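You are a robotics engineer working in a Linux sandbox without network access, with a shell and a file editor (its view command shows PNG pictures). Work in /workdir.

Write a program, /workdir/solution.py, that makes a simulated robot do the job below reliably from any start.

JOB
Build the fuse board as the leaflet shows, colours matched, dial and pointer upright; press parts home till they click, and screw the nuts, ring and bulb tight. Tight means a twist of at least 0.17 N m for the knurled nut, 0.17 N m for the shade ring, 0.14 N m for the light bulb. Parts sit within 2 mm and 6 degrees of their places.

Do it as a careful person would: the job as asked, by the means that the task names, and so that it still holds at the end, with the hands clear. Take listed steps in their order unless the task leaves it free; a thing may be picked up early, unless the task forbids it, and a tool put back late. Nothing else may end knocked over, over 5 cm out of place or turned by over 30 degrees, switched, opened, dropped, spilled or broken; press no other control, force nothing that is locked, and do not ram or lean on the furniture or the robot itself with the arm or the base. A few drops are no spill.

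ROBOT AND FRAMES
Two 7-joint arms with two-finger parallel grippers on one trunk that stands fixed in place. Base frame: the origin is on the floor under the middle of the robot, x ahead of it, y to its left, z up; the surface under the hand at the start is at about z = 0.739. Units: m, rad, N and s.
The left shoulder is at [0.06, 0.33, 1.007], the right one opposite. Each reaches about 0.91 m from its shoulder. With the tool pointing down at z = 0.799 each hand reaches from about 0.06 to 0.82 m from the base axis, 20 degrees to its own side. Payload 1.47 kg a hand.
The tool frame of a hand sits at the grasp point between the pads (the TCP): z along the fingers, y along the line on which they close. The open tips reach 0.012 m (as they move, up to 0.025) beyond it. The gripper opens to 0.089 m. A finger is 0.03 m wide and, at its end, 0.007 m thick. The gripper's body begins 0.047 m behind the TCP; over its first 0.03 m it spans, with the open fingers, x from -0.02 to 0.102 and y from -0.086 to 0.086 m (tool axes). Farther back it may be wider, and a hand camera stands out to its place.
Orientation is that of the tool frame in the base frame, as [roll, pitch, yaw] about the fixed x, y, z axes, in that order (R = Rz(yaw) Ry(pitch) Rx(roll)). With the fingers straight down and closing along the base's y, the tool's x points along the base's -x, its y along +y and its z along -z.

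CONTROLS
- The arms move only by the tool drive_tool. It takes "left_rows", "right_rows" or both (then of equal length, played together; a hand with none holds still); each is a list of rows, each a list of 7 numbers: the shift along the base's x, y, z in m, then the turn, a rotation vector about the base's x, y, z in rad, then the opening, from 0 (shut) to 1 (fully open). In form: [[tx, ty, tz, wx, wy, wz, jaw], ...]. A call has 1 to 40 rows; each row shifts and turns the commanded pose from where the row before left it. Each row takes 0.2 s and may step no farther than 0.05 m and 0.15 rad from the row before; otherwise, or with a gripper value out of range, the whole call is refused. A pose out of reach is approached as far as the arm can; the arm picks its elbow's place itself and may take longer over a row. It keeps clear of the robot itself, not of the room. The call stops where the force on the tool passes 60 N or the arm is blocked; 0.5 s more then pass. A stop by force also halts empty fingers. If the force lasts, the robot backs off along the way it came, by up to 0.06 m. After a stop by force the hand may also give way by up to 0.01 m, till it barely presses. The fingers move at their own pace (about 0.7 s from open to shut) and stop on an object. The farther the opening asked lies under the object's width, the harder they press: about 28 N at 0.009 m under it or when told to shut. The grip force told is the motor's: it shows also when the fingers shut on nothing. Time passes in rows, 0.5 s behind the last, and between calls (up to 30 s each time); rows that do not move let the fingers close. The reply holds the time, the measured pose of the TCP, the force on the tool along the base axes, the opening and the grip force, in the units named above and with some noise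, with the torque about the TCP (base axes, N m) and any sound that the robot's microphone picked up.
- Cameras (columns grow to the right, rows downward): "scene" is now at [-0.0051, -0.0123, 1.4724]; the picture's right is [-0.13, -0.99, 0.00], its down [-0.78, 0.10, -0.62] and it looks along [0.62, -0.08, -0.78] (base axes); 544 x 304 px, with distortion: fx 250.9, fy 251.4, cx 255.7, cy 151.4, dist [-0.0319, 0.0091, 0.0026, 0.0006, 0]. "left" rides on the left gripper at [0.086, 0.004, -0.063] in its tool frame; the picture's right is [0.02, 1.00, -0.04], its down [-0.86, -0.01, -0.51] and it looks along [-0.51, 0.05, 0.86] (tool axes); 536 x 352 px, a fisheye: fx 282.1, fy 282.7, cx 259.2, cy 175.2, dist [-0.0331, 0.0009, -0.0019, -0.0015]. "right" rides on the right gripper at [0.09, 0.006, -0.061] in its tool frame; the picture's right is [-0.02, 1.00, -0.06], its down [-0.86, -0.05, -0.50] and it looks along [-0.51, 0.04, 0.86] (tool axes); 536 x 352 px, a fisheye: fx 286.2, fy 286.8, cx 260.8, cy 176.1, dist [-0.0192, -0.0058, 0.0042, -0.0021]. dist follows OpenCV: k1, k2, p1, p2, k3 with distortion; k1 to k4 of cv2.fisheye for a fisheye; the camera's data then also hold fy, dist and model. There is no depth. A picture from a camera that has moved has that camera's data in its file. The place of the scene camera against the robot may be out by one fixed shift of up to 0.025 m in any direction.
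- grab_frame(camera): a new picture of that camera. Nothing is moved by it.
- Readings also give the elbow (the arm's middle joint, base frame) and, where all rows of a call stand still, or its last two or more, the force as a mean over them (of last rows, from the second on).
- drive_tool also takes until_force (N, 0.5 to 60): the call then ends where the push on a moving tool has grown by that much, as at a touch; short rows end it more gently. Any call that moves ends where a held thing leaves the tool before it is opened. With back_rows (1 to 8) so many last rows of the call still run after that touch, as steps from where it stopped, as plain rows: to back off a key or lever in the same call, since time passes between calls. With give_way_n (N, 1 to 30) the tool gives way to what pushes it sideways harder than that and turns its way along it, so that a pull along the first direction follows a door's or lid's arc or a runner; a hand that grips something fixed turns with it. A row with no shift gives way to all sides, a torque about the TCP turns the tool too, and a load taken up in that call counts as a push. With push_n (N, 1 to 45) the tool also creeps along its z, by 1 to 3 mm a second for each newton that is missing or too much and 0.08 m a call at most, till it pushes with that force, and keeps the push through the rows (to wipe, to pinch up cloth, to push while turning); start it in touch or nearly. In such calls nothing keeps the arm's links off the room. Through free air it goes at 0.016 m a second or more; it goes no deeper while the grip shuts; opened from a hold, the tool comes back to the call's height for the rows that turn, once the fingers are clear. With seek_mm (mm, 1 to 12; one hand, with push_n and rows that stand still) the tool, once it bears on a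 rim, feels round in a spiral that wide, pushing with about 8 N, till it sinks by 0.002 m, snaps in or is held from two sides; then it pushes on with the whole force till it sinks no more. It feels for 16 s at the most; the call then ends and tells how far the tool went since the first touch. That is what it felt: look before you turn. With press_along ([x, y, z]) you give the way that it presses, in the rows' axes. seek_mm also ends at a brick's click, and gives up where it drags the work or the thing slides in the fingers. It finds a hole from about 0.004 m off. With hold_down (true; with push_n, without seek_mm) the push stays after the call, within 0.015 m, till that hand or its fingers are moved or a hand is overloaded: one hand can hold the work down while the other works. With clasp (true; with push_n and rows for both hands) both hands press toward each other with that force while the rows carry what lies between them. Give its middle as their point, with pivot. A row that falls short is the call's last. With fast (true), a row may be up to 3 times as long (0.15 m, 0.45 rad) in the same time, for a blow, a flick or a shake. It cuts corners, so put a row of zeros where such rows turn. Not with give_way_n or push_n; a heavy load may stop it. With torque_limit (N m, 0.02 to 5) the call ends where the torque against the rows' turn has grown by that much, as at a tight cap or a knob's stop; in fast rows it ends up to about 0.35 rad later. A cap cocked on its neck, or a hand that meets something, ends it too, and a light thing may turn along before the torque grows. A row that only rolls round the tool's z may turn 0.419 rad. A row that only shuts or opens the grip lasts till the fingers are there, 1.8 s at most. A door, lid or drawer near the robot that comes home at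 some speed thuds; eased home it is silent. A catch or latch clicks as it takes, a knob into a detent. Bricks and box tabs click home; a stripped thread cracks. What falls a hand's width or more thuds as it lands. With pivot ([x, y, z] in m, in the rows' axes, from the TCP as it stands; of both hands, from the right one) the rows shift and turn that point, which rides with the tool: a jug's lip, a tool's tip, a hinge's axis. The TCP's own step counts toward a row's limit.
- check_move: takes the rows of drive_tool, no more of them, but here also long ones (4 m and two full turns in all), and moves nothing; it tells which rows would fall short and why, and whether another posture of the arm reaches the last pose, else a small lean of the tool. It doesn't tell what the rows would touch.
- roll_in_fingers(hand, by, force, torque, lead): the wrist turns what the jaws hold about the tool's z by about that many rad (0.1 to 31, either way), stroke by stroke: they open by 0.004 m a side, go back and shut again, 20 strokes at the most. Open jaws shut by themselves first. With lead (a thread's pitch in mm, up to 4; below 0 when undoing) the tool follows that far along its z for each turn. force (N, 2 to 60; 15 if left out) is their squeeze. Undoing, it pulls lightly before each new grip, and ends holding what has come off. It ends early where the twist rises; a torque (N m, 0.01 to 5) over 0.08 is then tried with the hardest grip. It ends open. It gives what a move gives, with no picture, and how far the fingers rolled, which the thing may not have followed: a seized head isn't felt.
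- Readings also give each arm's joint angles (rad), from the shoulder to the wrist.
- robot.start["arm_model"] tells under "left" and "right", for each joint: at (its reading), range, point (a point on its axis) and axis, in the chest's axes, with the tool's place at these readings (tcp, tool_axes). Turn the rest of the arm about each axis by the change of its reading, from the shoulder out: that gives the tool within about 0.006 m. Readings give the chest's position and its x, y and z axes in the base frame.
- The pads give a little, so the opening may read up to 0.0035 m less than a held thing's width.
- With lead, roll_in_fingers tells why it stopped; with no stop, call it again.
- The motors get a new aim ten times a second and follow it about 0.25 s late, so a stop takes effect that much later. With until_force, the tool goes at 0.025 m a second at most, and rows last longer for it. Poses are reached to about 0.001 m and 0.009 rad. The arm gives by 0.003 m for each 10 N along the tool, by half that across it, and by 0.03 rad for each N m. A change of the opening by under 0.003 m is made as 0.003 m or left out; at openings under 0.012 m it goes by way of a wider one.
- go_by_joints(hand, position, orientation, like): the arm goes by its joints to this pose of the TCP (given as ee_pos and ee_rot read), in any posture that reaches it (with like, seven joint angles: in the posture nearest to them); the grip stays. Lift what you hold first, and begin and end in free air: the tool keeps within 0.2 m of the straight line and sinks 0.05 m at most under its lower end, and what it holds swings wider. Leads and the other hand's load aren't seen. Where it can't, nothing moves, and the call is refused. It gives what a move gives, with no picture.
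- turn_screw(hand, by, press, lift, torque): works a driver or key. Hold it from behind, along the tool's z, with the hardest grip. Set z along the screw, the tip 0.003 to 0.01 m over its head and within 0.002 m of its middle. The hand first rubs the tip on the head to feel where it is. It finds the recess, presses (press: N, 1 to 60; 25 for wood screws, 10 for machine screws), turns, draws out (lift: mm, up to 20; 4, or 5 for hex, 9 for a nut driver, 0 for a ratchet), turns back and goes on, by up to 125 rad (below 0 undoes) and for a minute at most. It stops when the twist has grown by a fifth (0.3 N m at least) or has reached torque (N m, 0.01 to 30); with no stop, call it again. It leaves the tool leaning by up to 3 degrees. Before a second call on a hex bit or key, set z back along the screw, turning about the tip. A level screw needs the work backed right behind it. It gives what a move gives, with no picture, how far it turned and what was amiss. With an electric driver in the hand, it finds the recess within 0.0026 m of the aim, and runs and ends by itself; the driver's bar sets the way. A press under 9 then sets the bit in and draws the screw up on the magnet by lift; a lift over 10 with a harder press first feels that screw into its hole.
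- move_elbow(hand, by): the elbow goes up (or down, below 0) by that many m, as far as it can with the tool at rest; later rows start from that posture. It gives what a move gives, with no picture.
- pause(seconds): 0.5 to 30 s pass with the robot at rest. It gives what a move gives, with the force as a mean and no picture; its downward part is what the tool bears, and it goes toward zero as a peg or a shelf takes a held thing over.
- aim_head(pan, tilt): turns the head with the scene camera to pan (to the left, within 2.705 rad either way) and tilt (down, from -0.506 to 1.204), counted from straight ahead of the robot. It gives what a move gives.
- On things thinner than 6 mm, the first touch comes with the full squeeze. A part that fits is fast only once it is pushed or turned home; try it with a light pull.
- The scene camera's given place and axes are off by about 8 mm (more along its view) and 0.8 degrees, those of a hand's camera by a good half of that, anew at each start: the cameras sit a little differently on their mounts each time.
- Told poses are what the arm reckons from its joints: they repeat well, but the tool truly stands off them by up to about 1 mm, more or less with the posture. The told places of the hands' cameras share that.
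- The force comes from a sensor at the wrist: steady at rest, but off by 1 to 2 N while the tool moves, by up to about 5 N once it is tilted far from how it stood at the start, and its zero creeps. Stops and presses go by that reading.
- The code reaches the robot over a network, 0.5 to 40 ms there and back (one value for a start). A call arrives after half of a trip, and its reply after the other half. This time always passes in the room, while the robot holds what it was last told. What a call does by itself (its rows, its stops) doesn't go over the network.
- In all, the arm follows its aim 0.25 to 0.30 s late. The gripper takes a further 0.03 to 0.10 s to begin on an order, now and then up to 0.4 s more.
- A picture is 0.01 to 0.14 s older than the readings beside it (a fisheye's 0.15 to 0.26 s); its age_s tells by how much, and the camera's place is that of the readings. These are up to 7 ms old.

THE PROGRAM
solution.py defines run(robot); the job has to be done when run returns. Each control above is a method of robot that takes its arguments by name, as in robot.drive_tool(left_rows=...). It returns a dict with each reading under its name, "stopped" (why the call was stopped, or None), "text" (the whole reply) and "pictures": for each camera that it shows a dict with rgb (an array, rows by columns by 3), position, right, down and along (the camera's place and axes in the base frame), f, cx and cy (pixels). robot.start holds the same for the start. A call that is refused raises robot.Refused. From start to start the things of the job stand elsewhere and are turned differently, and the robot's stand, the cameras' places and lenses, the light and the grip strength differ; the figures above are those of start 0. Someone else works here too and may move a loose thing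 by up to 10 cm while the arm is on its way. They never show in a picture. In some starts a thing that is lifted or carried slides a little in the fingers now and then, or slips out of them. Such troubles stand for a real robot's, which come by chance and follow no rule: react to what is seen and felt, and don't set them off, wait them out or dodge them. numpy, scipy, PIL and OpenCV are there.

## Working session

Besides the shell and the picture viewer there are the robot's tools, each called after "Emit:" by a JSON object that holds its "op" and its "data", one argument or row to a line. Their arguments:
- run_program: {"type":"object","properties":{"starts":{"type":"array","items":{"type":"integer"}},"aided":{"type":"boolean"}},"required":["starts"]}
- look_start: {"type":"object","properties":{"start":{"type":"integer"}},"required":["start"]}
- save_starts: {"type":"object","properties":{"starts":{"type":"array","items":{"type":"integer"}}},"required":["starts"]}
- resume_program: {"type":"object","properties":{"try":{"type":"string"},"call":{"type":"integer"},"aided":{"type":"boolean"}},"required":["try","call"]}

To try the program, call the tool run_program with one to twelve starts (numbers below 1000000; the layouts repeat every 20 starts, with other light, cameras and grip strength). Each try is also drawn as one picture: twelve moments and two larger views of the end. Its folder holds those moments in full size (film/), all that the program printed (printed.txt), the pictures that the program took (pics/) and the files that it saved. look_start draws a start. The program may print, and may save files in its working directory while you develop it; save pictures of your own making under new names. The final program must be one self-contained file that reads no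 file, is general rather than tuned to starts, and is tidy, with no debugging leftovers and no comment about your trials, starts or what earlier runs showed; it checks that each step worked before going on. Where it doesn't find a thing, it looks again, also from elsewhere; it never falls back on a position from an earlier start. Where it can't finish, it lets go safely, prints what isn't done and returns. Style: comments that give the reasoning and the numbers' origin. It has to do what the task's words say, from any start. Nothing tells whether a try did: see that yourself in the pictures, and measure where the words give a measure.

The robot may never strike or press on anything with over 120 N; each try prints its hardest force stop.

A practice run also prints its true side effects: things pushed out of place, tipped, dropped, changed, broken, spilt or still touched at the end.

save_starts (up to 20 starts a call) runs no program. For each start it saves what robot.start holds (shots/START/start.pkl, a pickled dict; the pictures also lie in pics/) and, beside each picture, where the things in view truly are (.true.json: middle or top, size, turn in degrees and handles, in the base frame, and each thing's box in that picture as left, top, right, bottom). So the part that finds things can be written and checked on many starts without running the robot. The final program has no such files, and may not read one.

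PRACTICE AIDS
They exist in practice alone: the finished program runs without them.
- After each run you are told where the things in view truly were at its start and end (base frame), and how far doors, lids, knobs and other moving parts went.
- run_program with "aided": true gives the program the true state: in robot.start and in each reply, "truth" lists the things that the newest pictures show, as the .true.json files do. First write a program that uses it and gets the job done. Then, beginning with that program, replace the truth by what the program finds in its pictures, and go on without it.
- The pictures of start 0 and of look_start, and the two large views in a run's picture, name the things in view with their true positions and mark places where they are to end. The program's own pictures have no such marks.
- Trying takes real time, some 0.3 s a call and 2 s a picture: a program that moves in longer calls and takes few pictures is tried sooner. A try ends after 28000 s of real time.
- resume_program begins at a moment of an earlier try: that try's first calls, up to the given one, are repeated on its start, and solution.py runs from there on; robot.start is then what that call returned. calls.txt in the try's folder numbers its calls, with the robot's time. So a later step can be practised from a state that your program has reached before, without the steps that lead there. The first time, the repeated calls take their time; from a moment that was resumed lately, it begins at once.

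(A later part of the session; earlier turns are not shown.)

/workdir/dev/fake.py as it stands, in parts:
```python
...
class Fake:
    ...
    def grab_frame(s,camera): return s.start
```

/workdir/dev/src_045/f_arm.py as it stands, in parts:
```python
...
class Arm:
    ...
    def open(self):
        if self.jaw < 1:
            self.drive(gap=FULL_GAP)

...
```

Emit:
{"op": "resume_program", "data": {
  "try": "045_start127",
  "call": 1322,
  "aided": true
}}

```text
start 127: the program ran to its end; ended at 2009 s after 1 calls; force stops 0; side effects: none; picture: runs/047_start127/film.png
truly, at the start (base frame, m): fuse board middle [0.625, -0.024, 0.782], turned -96.0 degrees; neutral block middle [0.417, 0.04, 0.754], turned -178.0 degrees; brass link middle [0.694, -0.266, 0.751], turned -118.0 degrees; yellow-marked fuse base middle [0.404, -0.327, 0.76], turned 61.0 degrees; yellow-marked fuse carrier middle [0.462, 0.416, 0.759], turned -106.0 degrees; pilot lamp middle [0.66, 0.344, 0.76], turned -97.0 degrees; blue-marked fuse base middle [0.403, 0.275, 0.76], turned 93.0 degrees; blue-marked fuse carrier middle [0.749, 0.297, 0.759], turned -46.0 degrees; pilot lamp middle [0.602, 0.456, 0.76], turned -66.0 degrees; red-marked fuse base middle [0.565, 0.268, 0.76], turned -99.0 degrees; red-marked fuse carrier middle [0.771, 0.42, 0.759], turned -137.0 degrees; pilot lamp middle [0.727, 0.227, 0.76], turned -160.0 degrees; voltmeter middle [0.578, 0.205, 0.763], turned -87.0 degrees; selector knob middle [0.787, -0.432, 0.756], turned 27.0 degrees; cable bush middle [0.923, -0.318, 0.756], turned -119.0 degrees; cable bush middle [0.601, -0.276, 0.756], turned -21.0 degrees
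truly, at the end (base frame, m): fuse board middle [0.625, -0.025, 0.782], turned -96.0 degrees; neutral block middle [0.564, -0.149, 0.797], turned 84.0 degrees; brass link middle [0.563, -0.148, 0.814], turned -96.0 degrees; yellow-marked fuse base middle [0.612, 0.036, 0.803], turned -96.0 degrees; yellow-marked fuse carrier middle [0.612, 0.036, 0.823], turned 83.0 degrees; pilot lamp middle [0.704, 0.026, 0.787], turned 35.0 degrees; blue-marked fuse base middle [0.605, -0.023, 0.803], turned 84.0 degrees; blue-marked fuse carrier middle [0.605, -0.023, 0.823], turned 84.0 degrees; pilot lamp middle [0.698, -0.034, 0.787], turned 105.0 degrees; red-marked fuse base middle [0.599, -0.082, 0.803], turned 84.0 degrees; red-marked fuse carrier middle [0.6, -0.082, 0.825], turned -96.0 degrees; pilot lamp middle [0.691, -0.093, 0.787], turned 156.0 degrees; voltmeter middle [0.698, 0.095, 0.784], turned -97.0 degrees; selector knob middle [0.597, 0.106, 0.8], turned -97.0 degrees; cable bush middle [0.536, 0.015, 0.786], turned -161.0 degrees; cable bush middle [0.529, -0.045, 0.786], turned 53.0 degrees
{'name': 'red-marked fuse base', 'centre': [0.599, -0.082, 0.803], 'size': [0.035, 0.084, 0.03], 'yaw': 84.0, 'tilt': 0, 'foot_top_z': [0.788, 0.818]}
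{'name': 'red-marked fuse carrier', 'centre': [0.6, -0.082, 0.825], 'size': [0.028, 0.068, 0.042], 'yaw': -96.0, 'tilt': 2, 'foot_top_z': [0.802, 0.848]}
```

Emit:
{"op": "resume_program", "data": {
  "try": "045_start127",
  "call": 1020,
  "aided": true
}}

```text
start 127: the program ran to its end; ended at 1682 s after 1 calls; force stops 0; side effects: none; picture: runs/048_start127/film.png
truly, at the start (base frame, m): fuse board middle [0.625, -0.024, 0.782], turned -96.0 degrees; neutral block middle [0.417, 0.04, 0.754], turned -178.0 degrees; brass link middle [0.694, -0.266, 0.751], turned -118.0 degrees; yellow-marked fuse base middle [0.404, -0.327, 0.76], turned 61.0 degrees; yellow-marked fuse carrier middle [0.462, 0.416, 0.759], turned -106.0 degrees; pilot lamp middle [0.66, 0.344, 0.76], turned -97.0 degrees; blue-marked fuse base middle [0.403, 0.275, 0.76], turned 93.0 degrees; blue-marked fuse carrier middle [0.749, 0.297, 0.759], turned -46.0 degrees; pilot lamp middle [0.602, 0.456, 0.76], turned -66.0 degrees; red-marked fuse base middle [0.565, 0.268, 0.76], turned -99.0 degrees; red-marked fuse carrier middle [0.771, 0.42, 0.759], turned -137.0 degrees; pilot lamp middle [0.727, 0.227, 0.76], turned -160.0 degrees; voltmeter middle [0.578, 0.205, 0.763], turned -87.0 degrees; selector knob middle [0.787, -0.432, 0.756], turned 27.0 degrees; cable bush middle [0.923, -0.318, 0.756], turned -119.0 degrees; cable bush middle [0.601, -0.276, 0.756], turned -21.0 degrees
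truly, at the end (base frame, m): fuse board middle [0.624, -0.025, 0.782], turned -96.0 degrees; neutral block middle [0.563, -0.149, 0.797], turned 84.0 degrees; brass link middle [0.563, -0.148, 0.814], turned -96.0 degrees; yellow-marked fuse base middle [0.612, 0.036, 0.803], turned -96.0 degrees; yellow-marked fuse carrier middle [0.612, 0.036, 0.823], turned 83.0 degrees; pilot lamp middle [0.704, 0.025, 0.787], turned 35.0 degrees; blue-marked fuse base middle [0.605, -0.023, 0.803], turned 84.0 degrees; blue-marked fuse carrier middle [0.605, -0.023, 0.823], turned 84.0 degrees; pilot lamp middle [0.697, -0.034, 0.787], turned 105.0 degrees; red-marked fuse base middle [0.598, -0.082, 0.803], turned 84.0 degrees; red-marked fuse carrier middle [0.598, -0.082, 0.823], turned -96.0 degrees; pilot lamp middle [0.691, -0.093, 0.787], turned 156.0 degrees; voltmeter middle [0.698, 0.095, 0.784], turned -97.0 degrees; selector knob middle [0.597, 0.106, 0.8], turned -97.0 degrees; cable bush middle [0.535, 0.015, 0.786], turned -161.0 degrees; cable bush middle [0.529, -0.045, 0.786], turned 53.0 degrees
{'name': 'red-marked fuse base', 'centre': [0.598, -0.082, 0.803], 'size': [0.035, 0.084, 0.03], 'yaw': 84.0, 'tilt': 0, 'foot_top_z': [0.788, 0.818]}
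{'name': 'red-marked fuse carrier', 'centre': [0.598, -0.082, 0.823], 'size': [0.028, 0.068, 0.042], 'yaw': -96.0, 'tilt': 0, 'foot_top_z': [0.802, 0.844]}
```

```bash
cd /workdir && python3 - <<'EOF'
from PIL import Image
ns=[929,961,981,1012,1042,1081,1203,1250,1381]
W=Image.new('RGB',(536*3,352*3))
for i,n in enumerate(ns): W.paste(Image.open(f'runs/045_start127/pics/{n}_right.png'),(i%3*536,i//3*352))
W.save('v/a.png')
EOF
cat src/e_bench.py
```

```text
# ---------------------------------------------------------------------------------------------
# The room that the arms have: a height map of the bench, the wall on its left, the other arm.

CELL = 2.5 * MM
MAP_CORNER, MAP_SIZE = np.array([0.1, -0.85]), (420, 680)
TALLEST = 0.30      # the leaflet

# Balls that hold the left arm's links, as (x, y, z, radius) in the frames of the elbow, the wrist
# and the tool; measured in the head's pictures. The right arm is their mirror image.
ELBOW_BALLS = np.array([(0, 0, 0, 0.065), (0, 0.08, 0, 0.065), (-0.07, 0.08, 0.02, 0.07),
                        (-0.078, 0.03, 0.11, 0.06), (-0.078, 0, 0.2, 0.05), (-0.078, -0.02, 0.28, 0.06)])
WRIST_BALLS = np.array([(0, -0.02, 0, 0.06), (0, 0.05, -0.03, 0.06), (-0.06, 0.035, -0.03, 0.06),
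                        (-0.076, 0, 0.02, 0.05), (-0.076, 0, 0.07, 0.045)])
HAND_BALLS = np.array([(0, 0, -0.1, 0.075), (0.075, 0, -0.07, 0.045), (0, 0, -0.02, 0.06)])
# In the base frame: the arms' feet, the beam that bears them, and the head's post.
TRUNK_BALLS = np.array([(0.06, y, z, 0.085) for y in (-0.33, 0.33) for z in (0.8, 0.9, 1.0)]
                       + [(0.02, y, 0.68, 0.14) for y in (-0.2, -0.1, 0, 0.1, 0.2)]
                       + [(-0.03, 0, z, 0.12) for z in (0.8, 0.9, 1.0, 1.1, 1.2, 1.3, 1.45)])


def disc(radius):
    return cv2.getStructuringElement(cv2.MORPH_ELLIPSE, (2 * radius + 1, 2 * radius + 1))


def carried(frames, points):
    """The points as each of a stack of frames carries them."""
    return points @ frames[:, :3, :3].transpose(0, 2, 1) + frames[:, None, :3, 3]


def finger_points(gap):
    # Sections of a finger: distance from its tip, thickness, half width (mm).
    sections = ((0, 7, 15), (8, 9, 15), (16, 11, 15), (27, 14, 15), (42, 22, 16), (58, 33, 18), (75, 42, 20))
    return np.array([(x * half * MM, side * (gap / 2 + y * MM), fingertip(gap) - back * MM)
                     for back, thickness, half in sections for y in (0, thickness)
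                     for x in (-1, -0.5, 0, 0.5, 1) for side in (-1, 1)])


# Points 8 mm inside the gripper's body and its camera.
BODY_POINTS = np.vstack([0.051 * circle(16) + z * Z for z in (-0.085, -0.11, -0.135, -0.16)]
                        + list(itertools.product((0.055, 0.075, 0.096), (-0.015, 0.015), (-0.055, -0.1))))


def arm_balls(side, joints):
    """Centres (for each posture) and radii of the arm's balls; the hand's three come last."""
    frames, mirror = link_frames(side, joints), (1, 1 if side == 'left' else -1, 1)
    balls = (ELBOW_BALLS, WRIST_BALLS, HAND_BALLS)
    return (np.concatenate([carried(T, b[:, :3] * mirror) for T, b in zip(frames, balls)], 1),
            np.vstack(balls)[:, 3])


class Bench:
    def __init__(self):
        self.top = 0.739        # as the task tells it, till it is measured
        self.wall = None        # normal and offset
        self.wood = {}          # the wood's tones in each camera
        self.clear = np.full(MAP_SIZE, TALLEST, 'f4')       # the least height seen through
        self.bumps = []         # tool poses on the way to which the hand met something
        self.maps = None

    def places(self, cells, height=0.0):
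        return np.insert(MAP_CORNER + cells * CELL, 2, self.top + height, axis=-1)

    def cells(self, points):
        return ((points[..., :2] - MAP_CORNER) / CELL).round().astype('i4').clip(0, np.subtract(MAP_SIZE, 1))

    def grid(self, stride, height=0.0):
        return self.places(np.moveaxis(np.indices(MAP_SIZE)[:, ::stride, ::stride], 0, -1), height)

    def learn_wood(self, views):
        """Most of the bench before the robot is bare, and wood is warmer than what lies on it."""
        near = self.grid(3)
        near = near[(np.abs(near[..., :2] - (0.45, -0.05)) < (0.12, 0.4)).all(2)]
        for side in {view.side for view in views}:
            tones = np.vstack([sample(v.tones, v.project(near))[v.shows(v.project(near))]
                               for v in views if v.side == side])
            warmth = tones[:, 0] + tones[:, 1]
            wood = np.median(tones[warmth > np.median(warmth)], 0)
            for _ in range(3):
                wood = np.median(tones[np.linalg.norm((tones - wood)[:, :2], axis=1) < 0.12], 0)
            self.wood[side] = wood

    def bare(self, view):
        """The pixels that show bare wood: its hue, no edge, and part of a large patch."""
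        hue = np.linalg.norm((view.tones - self.wood[view.side])[..., :2], axis=2)
        slope = np.sqrt(sum(cv2.Sobel(view.tones, -1, i, 1 - i) ** 2 for i in (0, 1)).sum(2)) / 8
        mask = ((cv2.blur(hue, (3, 3)) < 0.11) & (slope < 0.055) & (view.valid > 0)).astype('u1')
        _, labels, stats, _ = cv2.connectedComponentsWithStats(cv2.morphologyEx(mask, cv2.MORPH_OPEN, disc(2)))
        return ((labels > 0) & (stats[labels, cv2.CC_STAT_AREA] > 400)).astype('u1')

    def carve(self, view):
        """Where bare wood shows through a place, nothing stands that high."""
        bare = self.bare(view)
        for height in (0, 0.015, 0.03, 0.045, 0.06, 0.08):
            cells = np.argwhere(self.clear > height + MM)
            cells = cells[np.abs(cells - self.cells(view.eye)).max(1) < 0.6 / CELL]
            seen = sample(bare, view.project(self.places(cells, height))) > 0
            self.clear[tuple(cells[seen].T)] = height

    def find_wall(self):
        """The wall runs along the wood's left edge, some 2 cm beyond it."""
        wood = cv2.morphologyEx((self.clear == 0).astype('u1'), cv2.MORPH_OPEN, disc(4))
        rows = np.flatnonzero(wood.any(1))[::2]
        edge = self.places(np.c_[rows, MAP_SIZE[1] - 1 - wood[rows, ::-1].argmax(1)])
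        normals = circle(720)[130:231]
        offsets = normals @ edge.T
        beyond = offsets[:, None, :] - offsets[:, :, None]
        support = (np.exp(-(beyond / (5 * MM)) ** 2) - 2 * (beyond > 12 * MM)).sum(2)
        i, j = np.unravel_index(support.argmax(), support.shape)
        self.wall = normals[i], max(offsets[i, j], normals[i] @ SHOULDER['left'] + 0.1) + 0.015

    def stamp(self, things):
        heights = np.zeros(MAP_SIZE, 'f4')
        pieces = [apply(T, corners) for shape, T in things for corners in shape.corners]
        for points in sorted(pieces, key=lambda p: p[:, 2].max()):
            outline = cv2.convexHull(self.cells(points)[:, ::-1].astype('i4'))
            cv2.fillConvexPoly(heights, outline, points[:, 2].max() - self.top)
        return heights

    def vacate(self, things):
        self.clear[cv2.dilate(self.stamp(things), disc(5)) > 0] = 0

    def block(self, things, height):
        self.clear[self.stamp(things) > 0] = height

    def furnish(self, things, taken=()):
        """Makes the height maps, widened for fingers, gripper and arm, with these (shape, pose).

        taken: things that are about to be picked up, and so are in nobody's way.
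        """
        known = self.stamp(things)
        unknown = np.where(cv2.dilate(known + self.stamp(taken), disc(5)) > 0, 0, self.clear)
        # What was never seen through is taken to rise like the leaflet: by 3 in 2 from its front
        # edge, and steeply from its sides.
        seen, rows = unknown == 0, np.arange(MAP_SIZE[0], dtype='f4')[:, None]
        behind = (rows - np.maximum(np.maximum.accumulate(rows * seen), seen.argmax(0))).clip(0)
        inside = cv2.distanceTransform((~seen).astype('u1'), cv2.DIST_L2, 3)
        ramp = (0.012 + np.minimum(1.5 * behind, 4 * inside) * CELL).astype('f4')
        fine = np.maximum(cv2.dilate(known, disc(1)), np.minimum(unknown, ramp))
        self.maps = fine, cv2.dilate(fine, disc(4)), cv2.dilate(fine, disc(4), iterations=5)

    def free_spots(self, radius):
        """Roomy places to set a part down: handy for the left arm, for the right, and for both."""
        grid = self.grid(1)
        room = cv2.distanceTransform((self.maps[0] == 0).astype('u1'), cv2.DIST_L2, 5) * CELL - radius
        awkward = [np.abs(np.linalg.norm((grid - at)[..., :2], axis=2) - 0.42) for at in SHOULDER.values()]
        walled = (grid @ self.wall[0] - self.wall[1] + 0.25).clip(0)
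        worth = room.clip(None, 0.07) - (room < 0.02) - 0.2 * walled - 0.03 * np.abs(grid[..., 1])
        best = {(worth - 0.8 * a ** 2).argmax() for a in (*awkward, np.maximum(*awkward))}
        return grid.reshape(-1, 3)[sorted(best)]

    def headroom(self, points, level):
        cells = self.cells(points)
        over = points[..., 2] - self.top - self.maps[level][cells[..., 0], cells[..., 1]]
        return np.minimum(over, self.wall[1] - points @ self.wall[0])

    def hand_room(self, tools, gap, level=0):
        """The least clearance of the gripper at each of these poses."""
        return np.minimum(self.headroom(carried(tools, finger_points(gap)), level).min(1),
                          self.headroom(carried(tools, BODY_POINTS), 1).min(1) - 11 * MM)

    def arm_room(self, arm, joints, other_joints):
        """The least clearance of the links, for each posture, to the room and the rest of the robot."""
        centres, radii = arm_balls(arm.side, joints)
        room = (self.headroom(centres[:, :-3], 2) - radii[:-3]).min(1)
        others, sizes = arm_balls(arm.other.side, other_joints)
        others, sizes = np.vstack([others[0], TRUNK_BALLS[:, :3]]), np.r_[sizes + 0.02, TRUNK_BALLS[:, 3]]
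        apart = np.linalg.norm(centres[:, :, None] - others, axis=3) - radii[:, None] - sizes
        return np.minimum(room, apart.min((1, 2)))
```

View /workdir/v/a.png

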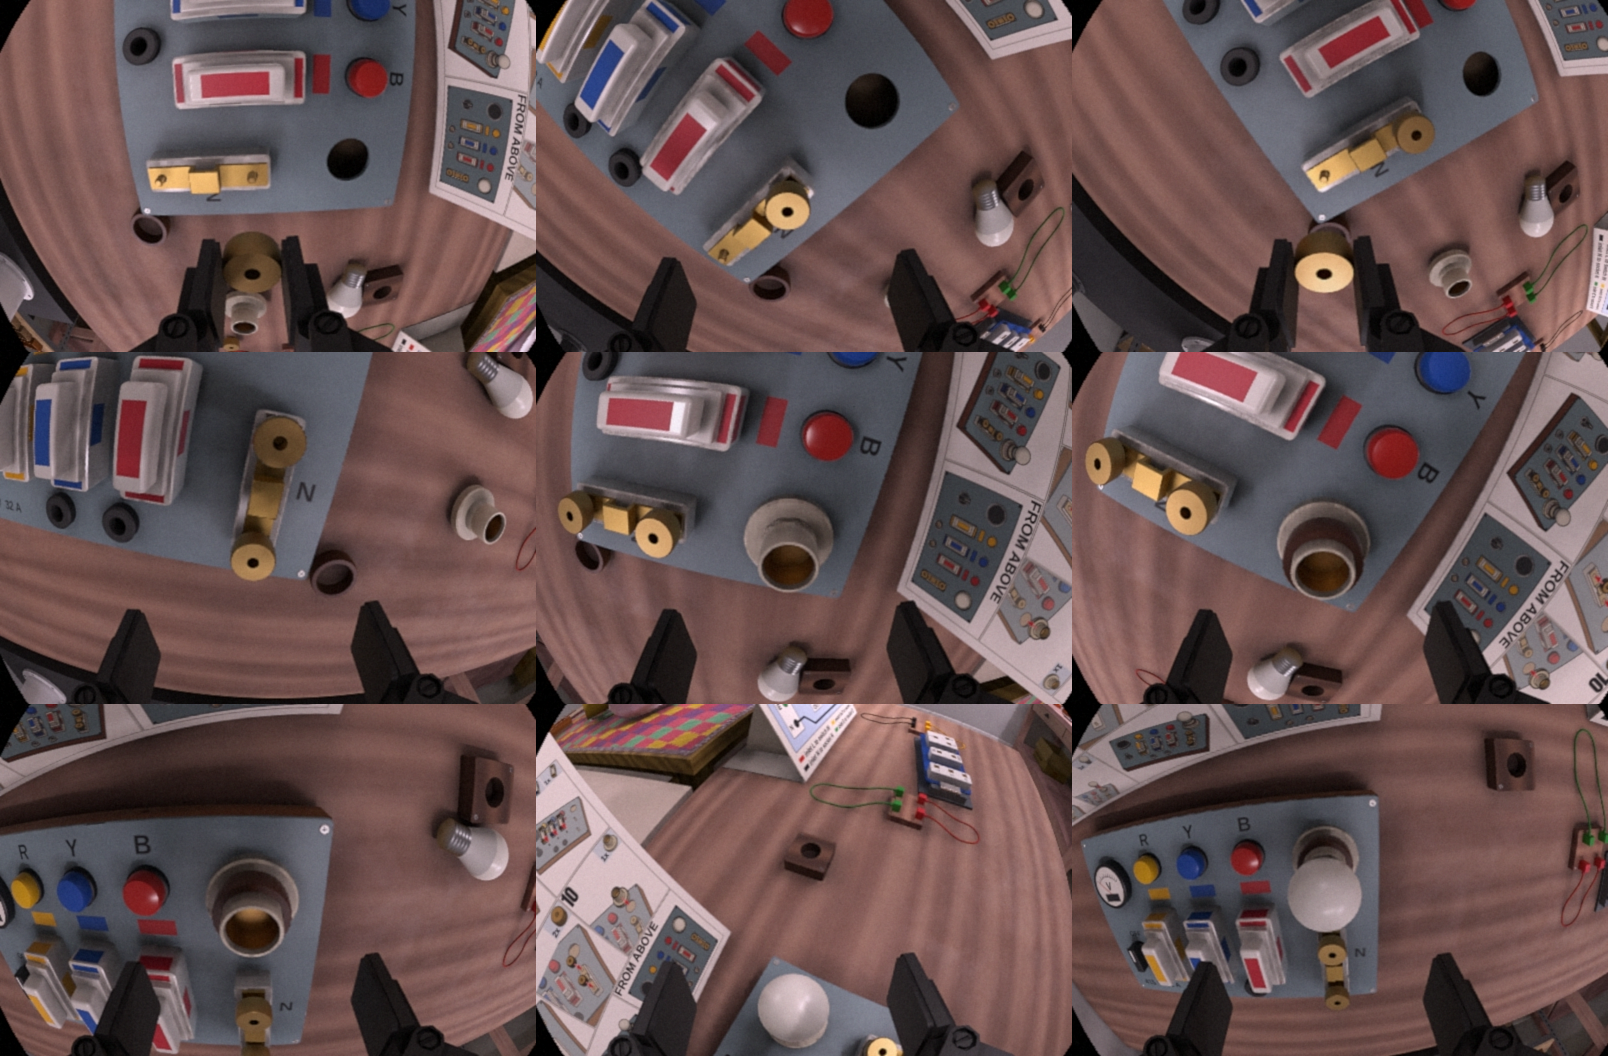

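```bash
cd /workdir && cp dev/final_045.py solution.py && cat runs/045_start127/pics/1240_right.json; echo; awk '$1>1018 && $1<1032 || $1>1130 && $1<1200 || $1>1305{printf "%s:%s(%s) ",$1,substr($4,1,4),$2}' runs/045_start127/calls.txt; echo; python3 - <<'EOF'
import json,numpy as np
np.set_printoptions(precision=3,suppress=True)
from PIL import Image
C=np.array([[-0.02,1,-0.06],[-0.86,-0.05,-0.5],[-0.51,0.04,0.86]]).T
for n in (1070,1081,1203,1228,1234,1240,1250,1381):
    j=json.load(open(f'runs/045_start127/pics/{n}_right.json'))
    R=np.array([j['right'],j['down'],j['along']]).T@C.T
    p=j['position']-R@[0.09,0.006,-0.061]
    print(n,p,'x',R[:,0],'y',R[:,1],'z',R[:,2])
W=Image.new('RGB',(1400,700))
W.paste(Image.open('runs/045_start127/pics/1203_right.png').crop((0,152,200,352)).resize((700,700),Image.LANCZOS),(0,0))
W.paste(Image.open('runs/045_start127/pics/1381_right.png').crop((60,150,230,320)).resize((700,700),Image.LANCZOS),(700,0))
W.save('v/a.png')
EOF
sed -n 1,140p src/k_errand.py
```

```text
{"position": [0.6675, -0.1367, 1.0594], "right": [-0.9381, -0.3449, 0.0333], "down": [-0.303, 0.77, -0.5614], "along": [0.168, -0.5368, -0.8268], "f": 283.2, "cx": 277.4, "cy": 177.1, "fy": 283.8, "dist": [-0.045, 0.0106, 0.0014, -0.0021], "model": "fisheye", "age_s": 0.2}
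1019:driv(1663.7) 1020:driv(1664.5) 1021:driv(1665.2) 1022:driv(1668.3) 1023:driv(1670.0) 1024:driv(1671.4) 1025:go_b(1674.2) 1026:driv(1675.4) 1027:driv(1676.2) 1028:driv(1676.9) 1029:driv(1679.2) 1030:driv(1680.8) 1031:driv(1682.1) 1131:driv(1778.0) 1132:driv(1778.7) 1133:driv(1779.4) 1134:driv(1780.2) 1135:driv(1781.3) 1136:driv(1782.5) 1137:driv(1783.4) 1138:driv(1784.1) 1139:grab(1784.2) 1140:driv(1787.2) 1141:driv(1788.1) 1142:driv(1788.8) 1143:driv(1792.0) 1144:driv(1794.1) 1145:driv(1795.5) 1146:driv(1796.9) 1147:go_b(1798.0) 1148:driv(1798.7) 1149:grab(1798.7) 1150:driv(1799.7) 1151:driv(1802.9) 1152:driv(1805.4) 1153:driv(1806.8) 1154:driv(1808.2) 1155:go_b(1809.2) 1156:go_b(1811.4) 1157:driv(1814.9) 1158:driv(1816.4) 1159:driv(1817.5) 1160:driv(1818.4) 1161:driv(1819.8) 1162:go_b(1821.8) 1163:driv(1822.5) 1164:grab(1822.6) 1165:driv(1824.0) 1166:driv(1827.1) 1167:driv(1829.8) 1168:driv(1831.3) 1169:driv(1832.0) 1170:grab(1832.0) 1171:driv(1833.4) 1172:go_b(1834.3) 1173:go_b(1837.2) 1174:driv(1837.9) 1175:grab(1838.0) 1176:driv(1839.4) 1177:driv(1840.1) 1178:driv(1840.8) 1179:driv(1841.8) 1180:driv(1843.5) 1181:driv(1844.5) 1182:driv(1845.8) 1183:driv(1846.9) 1184:driv(1847.7) 1185:grab(1847.7) 1186:go_b(1849.9) 1187:driv(1851.1) 1188:driv(1851.9) 1189:driv(1852.6) 1190:driv(1855.2) 1191:driv(1856.6) 1192:driv(1857.8) 1193:go_b(1860.6) 1194:driv(1861.8) 1195:driv(1862.6) 1196:driv(1863.3) 1197:driv(1865.7) 1198:driv(1867.0) 1199:driv(1868.3) 1306:driv(1972.0) 1307:driv(1972.8) 1308:driv(1973.5) 1309:driv(1974.2) 1310:driv(1975.0) 1311:driv(1975.9) 1312:driv(1977.3) 1313:driv(1978.2) 1314:driv(1978.9) 1315:grab(1979.0) 1316:driv(1982.4) 1317:driv(1983.1) 1318:driv(1985.7) 1319:driv(1988.0) 1320:driv(1989.3) 1321:driv(1990.6) 1322:go_b(1992.8) 
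1070 [ 0.671 -0.162  0.904] x [-0.419  0.905  0.073] y [0.909 0.422 0.012] z [-0.017  0.064 -0.994]
1081 [ 0.672 -0.163  0.88 ] x [-0.42   0.905  0.073] y [0.908 0.423 0.013] z [-0.016  0.064 -0.994]
1203 [ 0.679 -0.157  0.877] x [ 0.996 -0.044  0.081] y [-0.042 -1.001  0.015] z [ 0.073 -0.018 -0.994]
1228 [0.354 0.005 0.86 ] x [ 0.973  0.021 -0.231] y [ 0.026 -1.002  0.01 ] z [-0.237 -0.015 -0.968]
1234 [0.356 0.004 0.781] x [ 0.972  0.015 -0.234] y [ 0.02  -1.002  0.009] z [-0.24  -0.013 -0.967]
1240 [ 0.677 -0.15   0.952] x [ 0.194 -0.382  0.904] y [-0.916 -0.405  0.028] z [ 0.352 -0.826 -0.432]
1250 [ 0.677 -0.151  0.955] x [ 0.195 -0.381  0.904] y [-0.916 -0.404  0.031] z [ 0.351 -0.827 -0.432]
1381 [ 0.68  -0.157  0.953] x [ 0.989 -0.122  0.089] y [-0.122 -0.995  0.013] z [ 0.079 -0.022 -0.993]


# ---------------------------------------------------------------------------------------------
# One move of one part.

CHAMFER = 2.2 * MM      # a part that is deeper than this has found its seat


class Gone(Trouble):
    """The part is to be looked for: near the place where it has got to, or else near where it was missed."""

    def __init__(self, why, part, place=None):
        super().__init__(why)
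        self.part, self.place = part, place


class Errand:
    """patience widens what passes for a sound hold, once that has been refused a few times."""

    def __init__(self, scene, part, move, patience=1.0):
        self.scene, self.part, self.move, self.patience = scene, part, move, patience
        self.arm, self.shape, self.held = move.arm, part.kind.shape, move.held

    def holds(self):
        return self.arm.jaw == 0 and self.arm.gap > 5 * MM

    def check_hold(self):
        if self.arm.stopped:
            self.arm.drive(rows=3)      # emptied fingers take a moment to shut
        if not self.holds():
            raise Gone('it slipped out of the fingers', self.part, self.last_held_at)
        self.last_held_at = (self.arm.tool @ self.held)[:3, 3]

    def in_hand(self, view, before):
        """The held part's seeming pose in the tool's frame, and how far off before that is (pixels).

        One camera can't tell where along its line of sight the part is, so this only serves to
        notice a slide, not to make up for it.
        """
        x, y, z = view.tool[:3, :3].T
        freedom = np.array([np.r_[x, 0, 0, 0], np.r_[y, 0, 0, 0], np.r_[z, 0, 0, 0], np.r_[0, 0, 0, y]])
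        before = view.tool @ before
        fits = [fit(self.shape, before, [view], freedom, (3, 3, 2, 2))]
        fits += [fit(self.shape, nudged(before, slide * (x + z)), [view], freedom, (9, 6, 4, 3, 2))
                 for slide in (0, 3 * MM, -3 * MM, 6 * MM)]
        merits = [view.agreement(self.shape, T) + 0.15 * (T is fits[0]) for T in fits]
        best = fits[np.argmax(merits)]
        shift = view.project(apply(best, self.shape.outer)) - view.project(apply(before, self.shape.outer))
        say('in hand', np.round(merits, 2), 'px %.1f' % np.linalg.norm(shift, axis=1).mean(), check(view, self.part.kind, view.tool @ self.held))  # DEV
        return inverse(view.tool) @ best, np.linalg.norm(shift, axis=1).mean() if max(merits) > 0.35 else 12

    def grip(self):
        arm, move = self.arm, self.move
        # A stretched arm jerks, which can pass for a touch; a real one comes again.
        if all(arm.feel_to(move.pick, 0.02) > 3 * MM for _ in range(2)):
            self.scene.bench.bumps.append(move.pick)
            raise Trouble('the hand met something')
        if arm.stopped:
            arm.drive(1.5 * MM * Z)
        self.held = pose(apply(inverse(arm.tool), move.pick[:3, 3]) * (1, 0, 1)) @ move.held
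        self.last_held_at = arm.tool[:3, 3]
        arm.drive(gap=0)
        if not self.holds():
            raise Gone('the fingers shut on nothing', self.part)
        # A long part may jam by its corners, which does no harm if it is only carried level.
        wider = 4 * MM * (not move.final and move.pick[2, :3] @ move.drop[2, :3] > 0.99)
        if abs(arm.gap - move.width - wider) > (2 if move.final else 4) * MM * self.patience + wider:
            arm.drive(gap=move.opening)
            raise Trouble('the grip is askew')

    def is_caught(self, free):
        """Tries the held part with a light pull; free is the upward force on the hand in the air."""
        for _ in range(5):
            self.arm.drive(1.5 * MM * Z, rows=2)
            if self.arm.force[2] < free - 2:
                self.arm.drive(-1.5 * MM * Z)
                return True
        return False

    def take(self):
        arm, move, part = self.arm, self.move, self.part
        free = arm.force[2]
        self.grip()
        if move.final:
            self.seen, off = self.in_hand(arm.look(), self.held)
            if off > 8 * self.patience:
                arm.drive(gap=move.opening)
                raise Trouble('it is not held as planned')
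        if part.seated and self.is_caught(free):
            part.stays = True
            arm.drive(gap=move.opening)
            raise Trouble('it is caught in its seat')
        self.scene.bench.vacate([(self.shape, part.pose)])
        arm.drive(RISE * Z, step=0.02)
        self.check_hold()

    def carry(self, drop):
        joints = self.arm.postures(drop[None], RISE)[0]
        try:
            if np.isnan(joints[0]):
                raise Trouble('its place is out of reach')
            self.arm.travel(joints, apply(self.held, self.shape.outer[::3]))
        finally:
            self.check_hold()

    def set_down(self, drop):
        """Lowers the part onto the bench, or back to where it was taken, till it rests."""
        arm, part, back = self.arm, self.part, drop is self.move.pick
        self.carry(drop)
        left = arm.feel_to(raised(drop, -4 * MM), 0.012)
        say('set down at %.1f' % (left / MM - 4))  # DEV
        self.check_hold()
        if left > 0.016 and not back:
            arm.rise_to(drop[2, 3] + RISE)
            self.scene.bench.block([(self.shape, drop @ self.move.held)], left)
            raise Trouble('something is in the way')
        arm.drive(gap=arm.gap + SLACK)
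        arm.rise_to(drop[2, 3] + RISE)
        if not back:
            part.rest_at(drop @ self.move.held)
            part.rest_at(raised(part.pose, self.scene.bench.top - part.ground))

    def work_in(self, home, seat):
        """Lowers the part into its seat. Tells whether it is in, and how far above home."""
        arm, goal, rim = self.arm, raised(home, seat.let_go), seat.entry - seat.let_go
        left = arm.feel_to(goal, rim + 0.004)
        for _ in range(4):
            start = arm.tool[2, 3]
            if left < (3 * MM if seat.let_go else rim - 4 * MM) or not self.holds():
                break
            # On a chamfer a push is enough; on the flat it has to feel its way.
            arm.press(6, lambda: arm.tool[2, 3] < start - 1.5 * MM, seek=left > rim - CHAMFER)
            before, left = left, arm.feel_to(goal, rim)
            say('worked from %.1f to %.1f' % (before / MM, left / MM))  # DEV
            if left > before - MM:
                break
        return left < rim - CHAMFER, seat.let_go + left

    def thread_on(self, home):
        """Starts the nut on its stud with a short turn. It hardly sinks by that, so a pull has to tell."""
```

View /workdir/v/a.png

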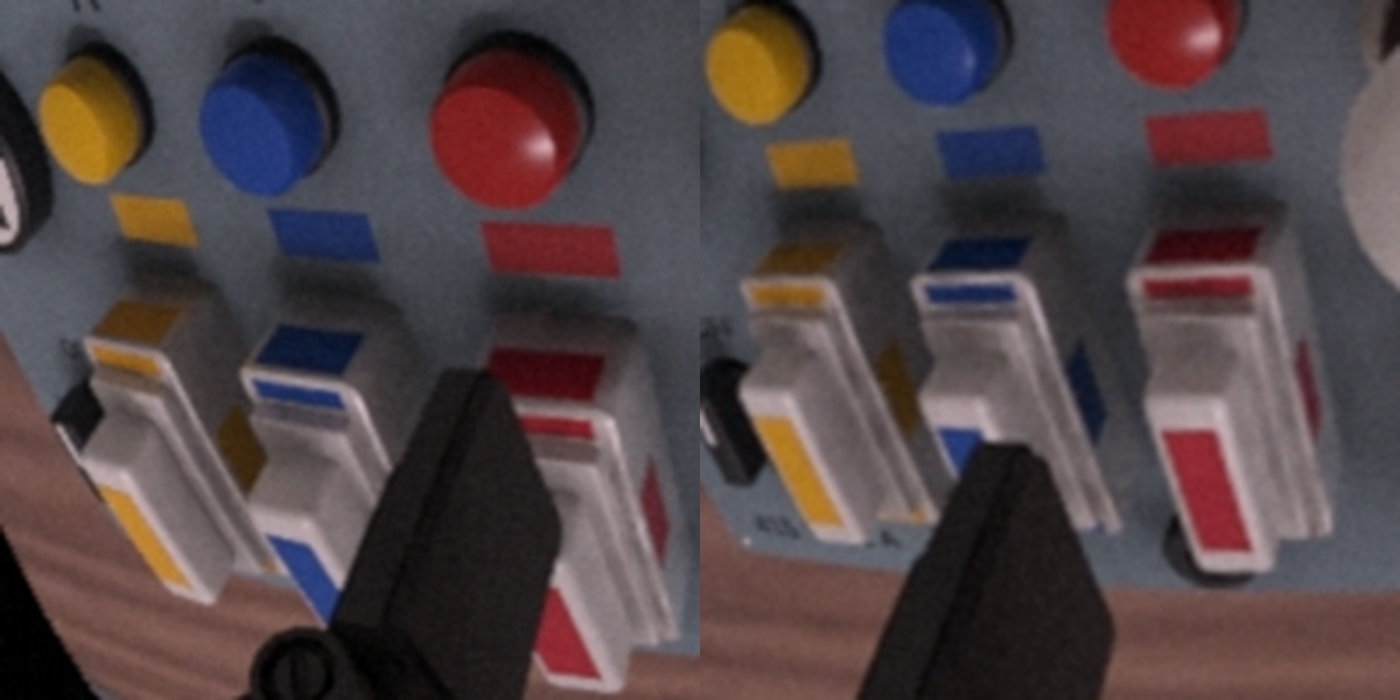

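```bash
cd /workdir && cat src/i_plan.py; sed -n 1,75p src/j_scene.py
```

```text
# ---------------------------------------------------------------------------------------------
# The leaflet's steps, and how to bring a part to its seat.

# In the drawings' millimetres. places: on the panel. home: height of the part's underside over the
# panel. entry: how far above home it meets the rim or the pegs. floor: how far above its underside
# the fingers must keep. top: its height to the touch. rim: how far from its middle a hollow part has its wall.
# A screwed part has a pitch, and the twist (N m) that the job asks. Ring and bulb are let go some
# way above home: met by a stiff hand, their thread jerks the holder out of its clips.
Step = collections.namedtuple('Step', 'name places home entry floor top rim clicks pitch twist let_go',
                              defaults=(0, True, 0, 0, 0))
STEPS = (Step(BUSH, BUSHES_AT, -11.5, 11.5, 11.5, 21.4),
         Step(LAMP, [(x, LAMP_Y) for x in WAYS], -21, 21, 21, 39.1),
         Step(KNOB, [KNOB_AT], 0, 11.5, 0, 23),
         Step(METER, [METER_AT], -20, 20, 20, 34),
         Step(BASE, [(x, FUSE_Y) for x in WAYS], 0, 10, 0, 28.4),
         Step(CARRIER, [(x, FUSE_Y) for x in WAYS], 12.2, 16, 16, 41),
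         Step(BLOCK, [NEUTRAL_AT], 0, 29, 0, 18.2, clicks=False),
         Step(LINK, [NEUTRAL_AT], 18, 11, 0, 12.3, clicks=False),
         Step(NUT, STUDS_AT, 20.6, 8.4, 9, 18.7, clicks=False, pitch=1.75, twist=0.17),
         Step(HOLDER, [HOLDER_AT], -9, 9, 9, 47.4, rim=14.5),
         Step(RING, [HOLDER_AT], 9, 29, 1, 17.6, rim=19, clicks=False, pitch=3, twist=0.17, let_go=12),
         Step(BULB, [HOLDER_AT], 19, 19, 19, 71.9, clicks=False, pitch=3.6, twist=0.14, let_go=12))

RISE = 0.08                 # the tool comes down from, and leaves to, this height
SPINS = hinge(2, np.arange(24) * 15 * DEG)

# The arm takes the part at the tool pose pick, with this opening, and lets it go at drop. held is
# the part's pose in the tool's frame; final tells whether it goes to its seat.
Move = collections.namedtuple('Move', 'cost arm pick drop held width opening final')
NO_MOVE = Move(np.inf, *[None] * 7)


class Part:
    def __init__(self, kind, tints, T):
        self.kind, self.tints = kind, tints
        self.rest_at(T)

    def rest_at(self, T, ground=None):
        """With a ground, the part sits in a seat without being fast; else it lies on a flat."""
        self.pose, self.seated = T, ground is not None
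        self.stays = self.seated        # else it is to be taken up
        self.ground = ground if self.seated else apply(T, self.kind.shape.outer)[:, 2].min()

    @property
    def spot(self):
        return np.r_[apply(self.pose, self.kind.shape.middle)[:2], self.ground]


class Stage:
    """Poses of a part that differ only in place and heading, and what each costs from there on.

    The fingers keep above ground, and open by slack. The tool leans by max_lean at most, at
    lean_cost for each rad^2, and by max_roll sideways. A part that is brought here may be let go
    from as high as fall. The camera had best be near the focus. shy favours the grips for which
    the hand has to reach least far.
    """

    def __init__(self, poses, ground, costs=0.0, max_lean=62 * DEG, lean_cost=0.8, max_roll=15 * DEG,
                 slack=SLACK, fall=0.0, focus=None, shy=0):
        self.poses, self.ground, self.costs = poses, ground, costs + np.zeros(len(poses))
        self.max_lean, self.lean_cost, self.max_roll = max_lean, lean_cost, max_roll
        self.slack, self.fall, self.focus, self.shy = slack, fall, focus, shy


class Planner:
    """Works back from the seat: upright on the bench, before that on its side, before that as it lies.

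    A part is set down on the way if it has to be turned up, handed to the other arm or held anew.
    Costs count in such extra moves; jitter blurs them, so that a retry goes another way.
    """

    def __init__(self, arms, bench, kind, jitter=0.0):
        self.arms, self.bench, self.kind = arms, bench, kind
        self.twins = SPINS if kind.symmetry == ROUND or kind.name == METER else SPINS[::24 // kind.symmetry]
        self.whim = jitter * np.random.default_rng(int(100 * jitter)).normal(size=(3, 4)) * (0.2, 0.2, 0.2, 1)

    def grips(self, pinch, start, end):
        """For each lean, the best grip that suits both stages, its cost, and the fall that it needs."""
        good, costs = np.ones(len(pinch.tools), bool), pinch.costs
        points = np.vstack([finger_points(pinch.width + SLACK), BODY_POINTS])
        margins = np.where(np.arange(-len(points), 0) < -len(BODY_POINTS), 1.8 * MM, 14 * MM)
        for stage, allowed in ((start, 0), (end, end.fall)):
            up, falls = stage.poses[0][2] @ pinch.tools, np.zeros(len(good))
            lean = np.arccos(-up[:, 2].clip(-1, 1))
            good &= (lean < stage.max_lean) & (np.abs(up[:, 1]) < np.sin(stage.max_roll))
            falls[good] = (stage.ground + margins - up[good, :3] @ points.T - up[good, 3:]).max(1).clip(0)
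            good &= falls <= allowed
            costs = costs + stage.lean_cost * lean ** 2 + 2 * np.abs(up[:, 1]) + 200 * falls
        level = start.poses[0][:2, :3] @ pinch.tools[good, :3]
        order = np.flatnonzero(good)[np.argsort(costs[good] + start.shy * dot(level[..., 2], level[..., 3]))]
        chosen = order[np.unique(pinch.leans[order], return_index=True)[1]]
        return pinch.tools[chosen], costs[chosen], falls[chosen]

    def efforts(self, arm, stage, grips, width, falls=0.0):
        """What it costs the arm to have each grip (rows) on each of the stage's poses (columns)."""
        tools = stage.poses @ grips[:, None]
        tools[..., 2, 3] += np.reshape(falls, (-1, 1))
        tools = tools.reshape(-1, 4, 4)
        costs, opening = np.tile(stage.costs, len(grips)), min(FULL_GAP, width + stage.slack)
        flange = tools[:, :3, 3] - WRIST_TO_TCP[2] * tools[:, :3, 2]
        free = np.isfinite(costs) & (np.linalg.norm(flange - SHOULDER[arm.side], axis=1) < 0.725)
        free[free] = self.bench.hand_room(tools[free], opening) > 0.5 * MM
        tools, costs[~free] = tools[free], np.inf
        joints = arm.postures(tools, RISE)
        # Better a roomy place, a bent elbow, a wrist bent forwards, and a short way.
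        costs[free] += (0.25 * (self.bench.hand_room(tools, opening, 1) < 0)
                        + 2 * (1.1 - joints[:, 3]).clip(0) ** 2 + (np.abs(joints[:, 6]) - 2.5).clip(0)
                        + 0.5 * (0.6 - joints[:, 5]).clip(0, 0.6) + 0.7 * (joints[:, 5] < 0)
                        + 0.04 * np.abs(joints - arm.joints).max(1) + np.abs((tools[:, :3] * self.whim).sum((1, 2))))
        for bump in self.bench.bumps:
            costs[free] += np.abs((tools - bump) * (1, 1, 1, 15)).max((1, 2)) < 0.2
        if stage.focus is not None:
            costs[free] += 1.5 * np.linalg.norm(((tools @ arm.camera)[:, :3, 3] - stage.focus)[:, :2], axis=1)
        return np.nan_to_num(costs, nan=np.inf, posinf=np.inf).reshape(len(grips), -1)

    def moves(self, start, end, paired=False):
        """The cheapest move from each of one stage's poses to the next stage; if paired, to the same number."""
        best = [NO_MOVE] * len(start.poses)
        for pinch in self.kind.pinches:
            grips, costs, falls = self.grips(pinch, start, end)
            for arm in self.arms if len(grips) and pinch.width < FULL_GAP - 4 * MM else ():
                taking = self.efforts(arm, start, grips, pinch.width) + costs[:, None]
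                usable = np.flatnonzero(np.isfinite(taking).any(1))
                usable = usable[np.argsort(taking[usable].min(1))[:16]]
                if not len(usable):
                    continue
                leaving = self.efforts(arm, end, grips[usable], pinch.width, falls[usable])
                ends = np.arange(len(start.poses))[None] % len(end.poses) if paired else leaving.argmin(1)[:, None]
                totals = taking[usable] + np.take_along_axis(leaving, ends, 1)
                for i, k in enumerate(totals.argmin(0)):
                    if totals[k, i] < best[i].cost:
                        grip, goal = grips[usable[k]], end.poses[np.broadcast_to(ends, totals.shape)[k, i]]
                        best[i] = Move(totals[k, i], arm, start.poses[i] @ grip, raised(goal @ grip, falls[usable[k]]),
                                       inverse(grip), pinch.width, min(FULL_GAP, pinch.width + start.slack),
                                       end.focus is not None)
        return best

    def on_bench(self, rest, **limits):
        spots = np.array([pose(at) for at in self.bench.free_spots(self.kind.shape.radius)])
        spins = SPINS if self.kind.name == METER else SPINS[::2]
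        return Stage((spots[:, None] @ spins @ rest).reshape(-1, 4, 4), self.bench.top, **limits)

    def take(self, part, end, best=NO_MOVE):
        """The cheapest move of the part to a stage, if it beats the best so far."""
        poses = pose(part.spot) @ SPINS @ pose(-part.spot) @ part.pose
        period = 24 // len(self.twins) if abs(part.pose[2, 2]) > 0.98 else 24
        askew = np.abs((np.arange(24) + period // 2) % period - period // 2) * 15
        square = np.where(askew == 0, 0, np.inf)
        starts = [Stage(poses, part.ground, square), Stage(poses, part.ground, square + 0.7, slack=SLACK / 2)]
        if end.focus is None and not part.seated:
            # Wide open fingers can also take a part askew: it turns as they close. That extends the reach.
            starts += [Stage(poses, part.ground, np.where(askew <= most, cost + askew / 30, np.inf),
                             slack=slack, shy=shy)
                       for cost, shy in ((1, 0), (2.5, 100), (3.5, 400)) for slack, most in ((0.055, 45), (0.025, 30))]
        for start in starts:
            if best.cost > start.costs.min() + end.costs.min():
                best = min(best, *self.moves(start, end, self.dial_matters(end)), key=lambda move: move.cost)
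        return best

    def dial_matters(self, end):
        """The voltmeter can be taken from any side, but has to arrive with its dial upright."""
        return self.kind.name == METER and end.focus is not None

    def in_seat(self, seat, board):
        # Nuts are turned as they are held. The bulb can't stand on the bench, so it is set into
        # the holder with the tool leaning.
        leaning = {BULB: (85 * DEG, 0.3), NUT: (3 * DEG, 0)}.get(self.kind.name, (35 * DEG, 4))
        home = board @ seat.pose
        return Stage(home @ self.twins, home[2, 3] + seat.floor, 0, *leaning, slack=SLACK / 2, focus=board[:3, 3])

    def suits(self, stage):
        return any(move.arm for move in self.moves(stage, stage))

    def next_move(self, part, stage):
        kind, upright = self.kind, part.pose[2, 2] > 0.98
        best = self.take(part, stage) if not part.seated and (upright or kind.name == BULB) else NO_MOVE
        rests = kind.rests[1:2] if kind.name == BULB else kind.rests[:1] if upright else kind.rests[:2]
        if not upright and all(part.pose[2, :3] @ rest[2, :3] < 0.99 for rest in rests):
            rests = rests + [kind.resting(part.pose)]
        for rest in rests:
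            if best.cost < stage.costs.min() + (1.5 if upright else 2.2):
                break
            later, stage = stage, self.on_bench(rest, fall=0.007)
            stage.costs = 1 + np.array([move.cost for move in self.moves(stage, later, self.dial_matters(later))])
            best = self.take(part, stage, best)
        if not (best.arm or upright):
            return self.topple(part)
        if best.arm and kind.name == METER and upright:
            return best._replace(held=inverse(best.pick) @ part.pose)
        return best

    def topple(self, part):
        """What can't be turned up neatly is tilted that way as far as the hand can, and let go low."""
        axis = unit(cross(part.pose[:3, 2] + 0.05 * part.pose[:3, 0], Z))
        if self.kind.symmetry == HALF_TURN:
            axis = part.pose[:3, 1] * np.copysign(1, axis @ part.pose[:3, 1])
        for angle in (100, 80, 55):
            rest = self.kind.resting(turn(axis * angle * DEG) @ part.pose)
            if (move := self.take(part, self.on_bench(rest, max_roll=58 * DEG, fall=0.025))).arm:
                break
        return move


# ---------------------------------------------------------------------------------------------
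# What lies where.

def footprint(shape, T):
    return cv2.convexHull((apply(T, shape.outer)[:, :2] / MM).astype('f4'))


def overlap(a, b):
    return cv2.intersectConvexConvex(a, b)[0] / min(cv2.contourArea(a), cv2.contourArea(b))


class Seat:
    def __init__(self, step, place, scale):
        self.step, self.colour = step, None
        self.entry, self.floor, self.top, self.rim, self.let_go = (
            length * scale * MM for length in (step.entry, step.floor, step.top, step.rim, step.let_go))
        self.pose = pose(np.array([*place, PANEL_TOP + step.home]) * scale * MM)


class Scene:
    """The board with what is built on it, its open seats, and the loose parts."""

    def __init__(self, robot):
        self.bench, self.ear = Bench(), Ear()
        self.finder = Finder(self.bench)
        self.arms = left, right = [Arm(robot, side, self.bench, self.ear) for side in SHOULDER]
        left.other, right.other = right, left
        self.parts, self.seats, self.done, self.doubts = [], [], [], []
        self.built, self.board_lost = None, False

    def things(self, but=None):
        board = [(self.built, self.board)] if self.built else []
        return board + [(part.kind.shape, part.pose) for part in self.parts if part is not but]

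    def furnish(self, taken=None):
        self.bench.furnish(self.things(taken), [(taken.kind.shape, taken.pose)] if taken else [])

    def chart(self, views):
        self.bench.clear[:] = TALLEST
        for view in views:
            self.bench.carve(view)
        if not self.seats:
            self.bench.find_wall()
        self.furnish()

    def survey(self, jitter=0.0):
        """Pictures of the whole bench, each arm taking its own half."""
        views = []
        for arm, ys in zip(self.arms, ((0.5, 0.29, 0.08), (-0.47, -0.27, -0.07))):
            arm.other.park()
            for x, y in [(0.4, y) for y in ys] + [(0.72, y) for y in ys[::-1]]:
                point = np.r_[(x, y) + jitter * CHANCE.uniform(-0.2, 0.2, 2), self.bench.top]
                if point @ self.bench.wall[0] < self.bench.wall[1] - 0.03:
                    with contextlib.suppress(Trouble):
                        views.append(arm.look_at(point, 0.32, jitter))
                        self.bench.carve(views[-1])
                        self.bench.find_wall()
                        self.furnish()
        arm.park()
        return views

    def explore(self, start):
        bench, views = self.bench, [arm.view(start) for arm in self.arms]
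        bench.learn_wood(views)
        self.chart(views)
        for jitter in (0, 0.3, 0.5):
            views += self.survey(jitter)
            errors = {side: rough_camera_error([v for v in views if v.side == side]) for side in SHOULDER}
            for view in views:
                view.correct(errors[view.side])
            with contextlib.suppress(Trouble):
                self.board, self.scale = calibrate(*self.finder.find_board(views), views, errors)
                shape = draw_board().scaled(self.scale)
```

```bash
cd /workdir && grep -h "heard" runs/04[34]_start*/printed.txt | sed 's/.*heard/heard/' | sed -E 's/[0-9]+\.[0-9]+/T/g' | sort | uniq -c | sort -rn | head -20; cat > solution.py <<'EOF'
def run(robot):
    r = robot.grab_frame(camera='scene')
    for t in r['truth'] + robot.grab_frame(camera='right')['truth']:
        if 'red' in t['name'] or 'holder' in t['name'] or 'ring' in t['name'] or 'bulb' in t['name']: print(t)
EOF
```

```text
    352 heard: snap
     16 heard: pop
```

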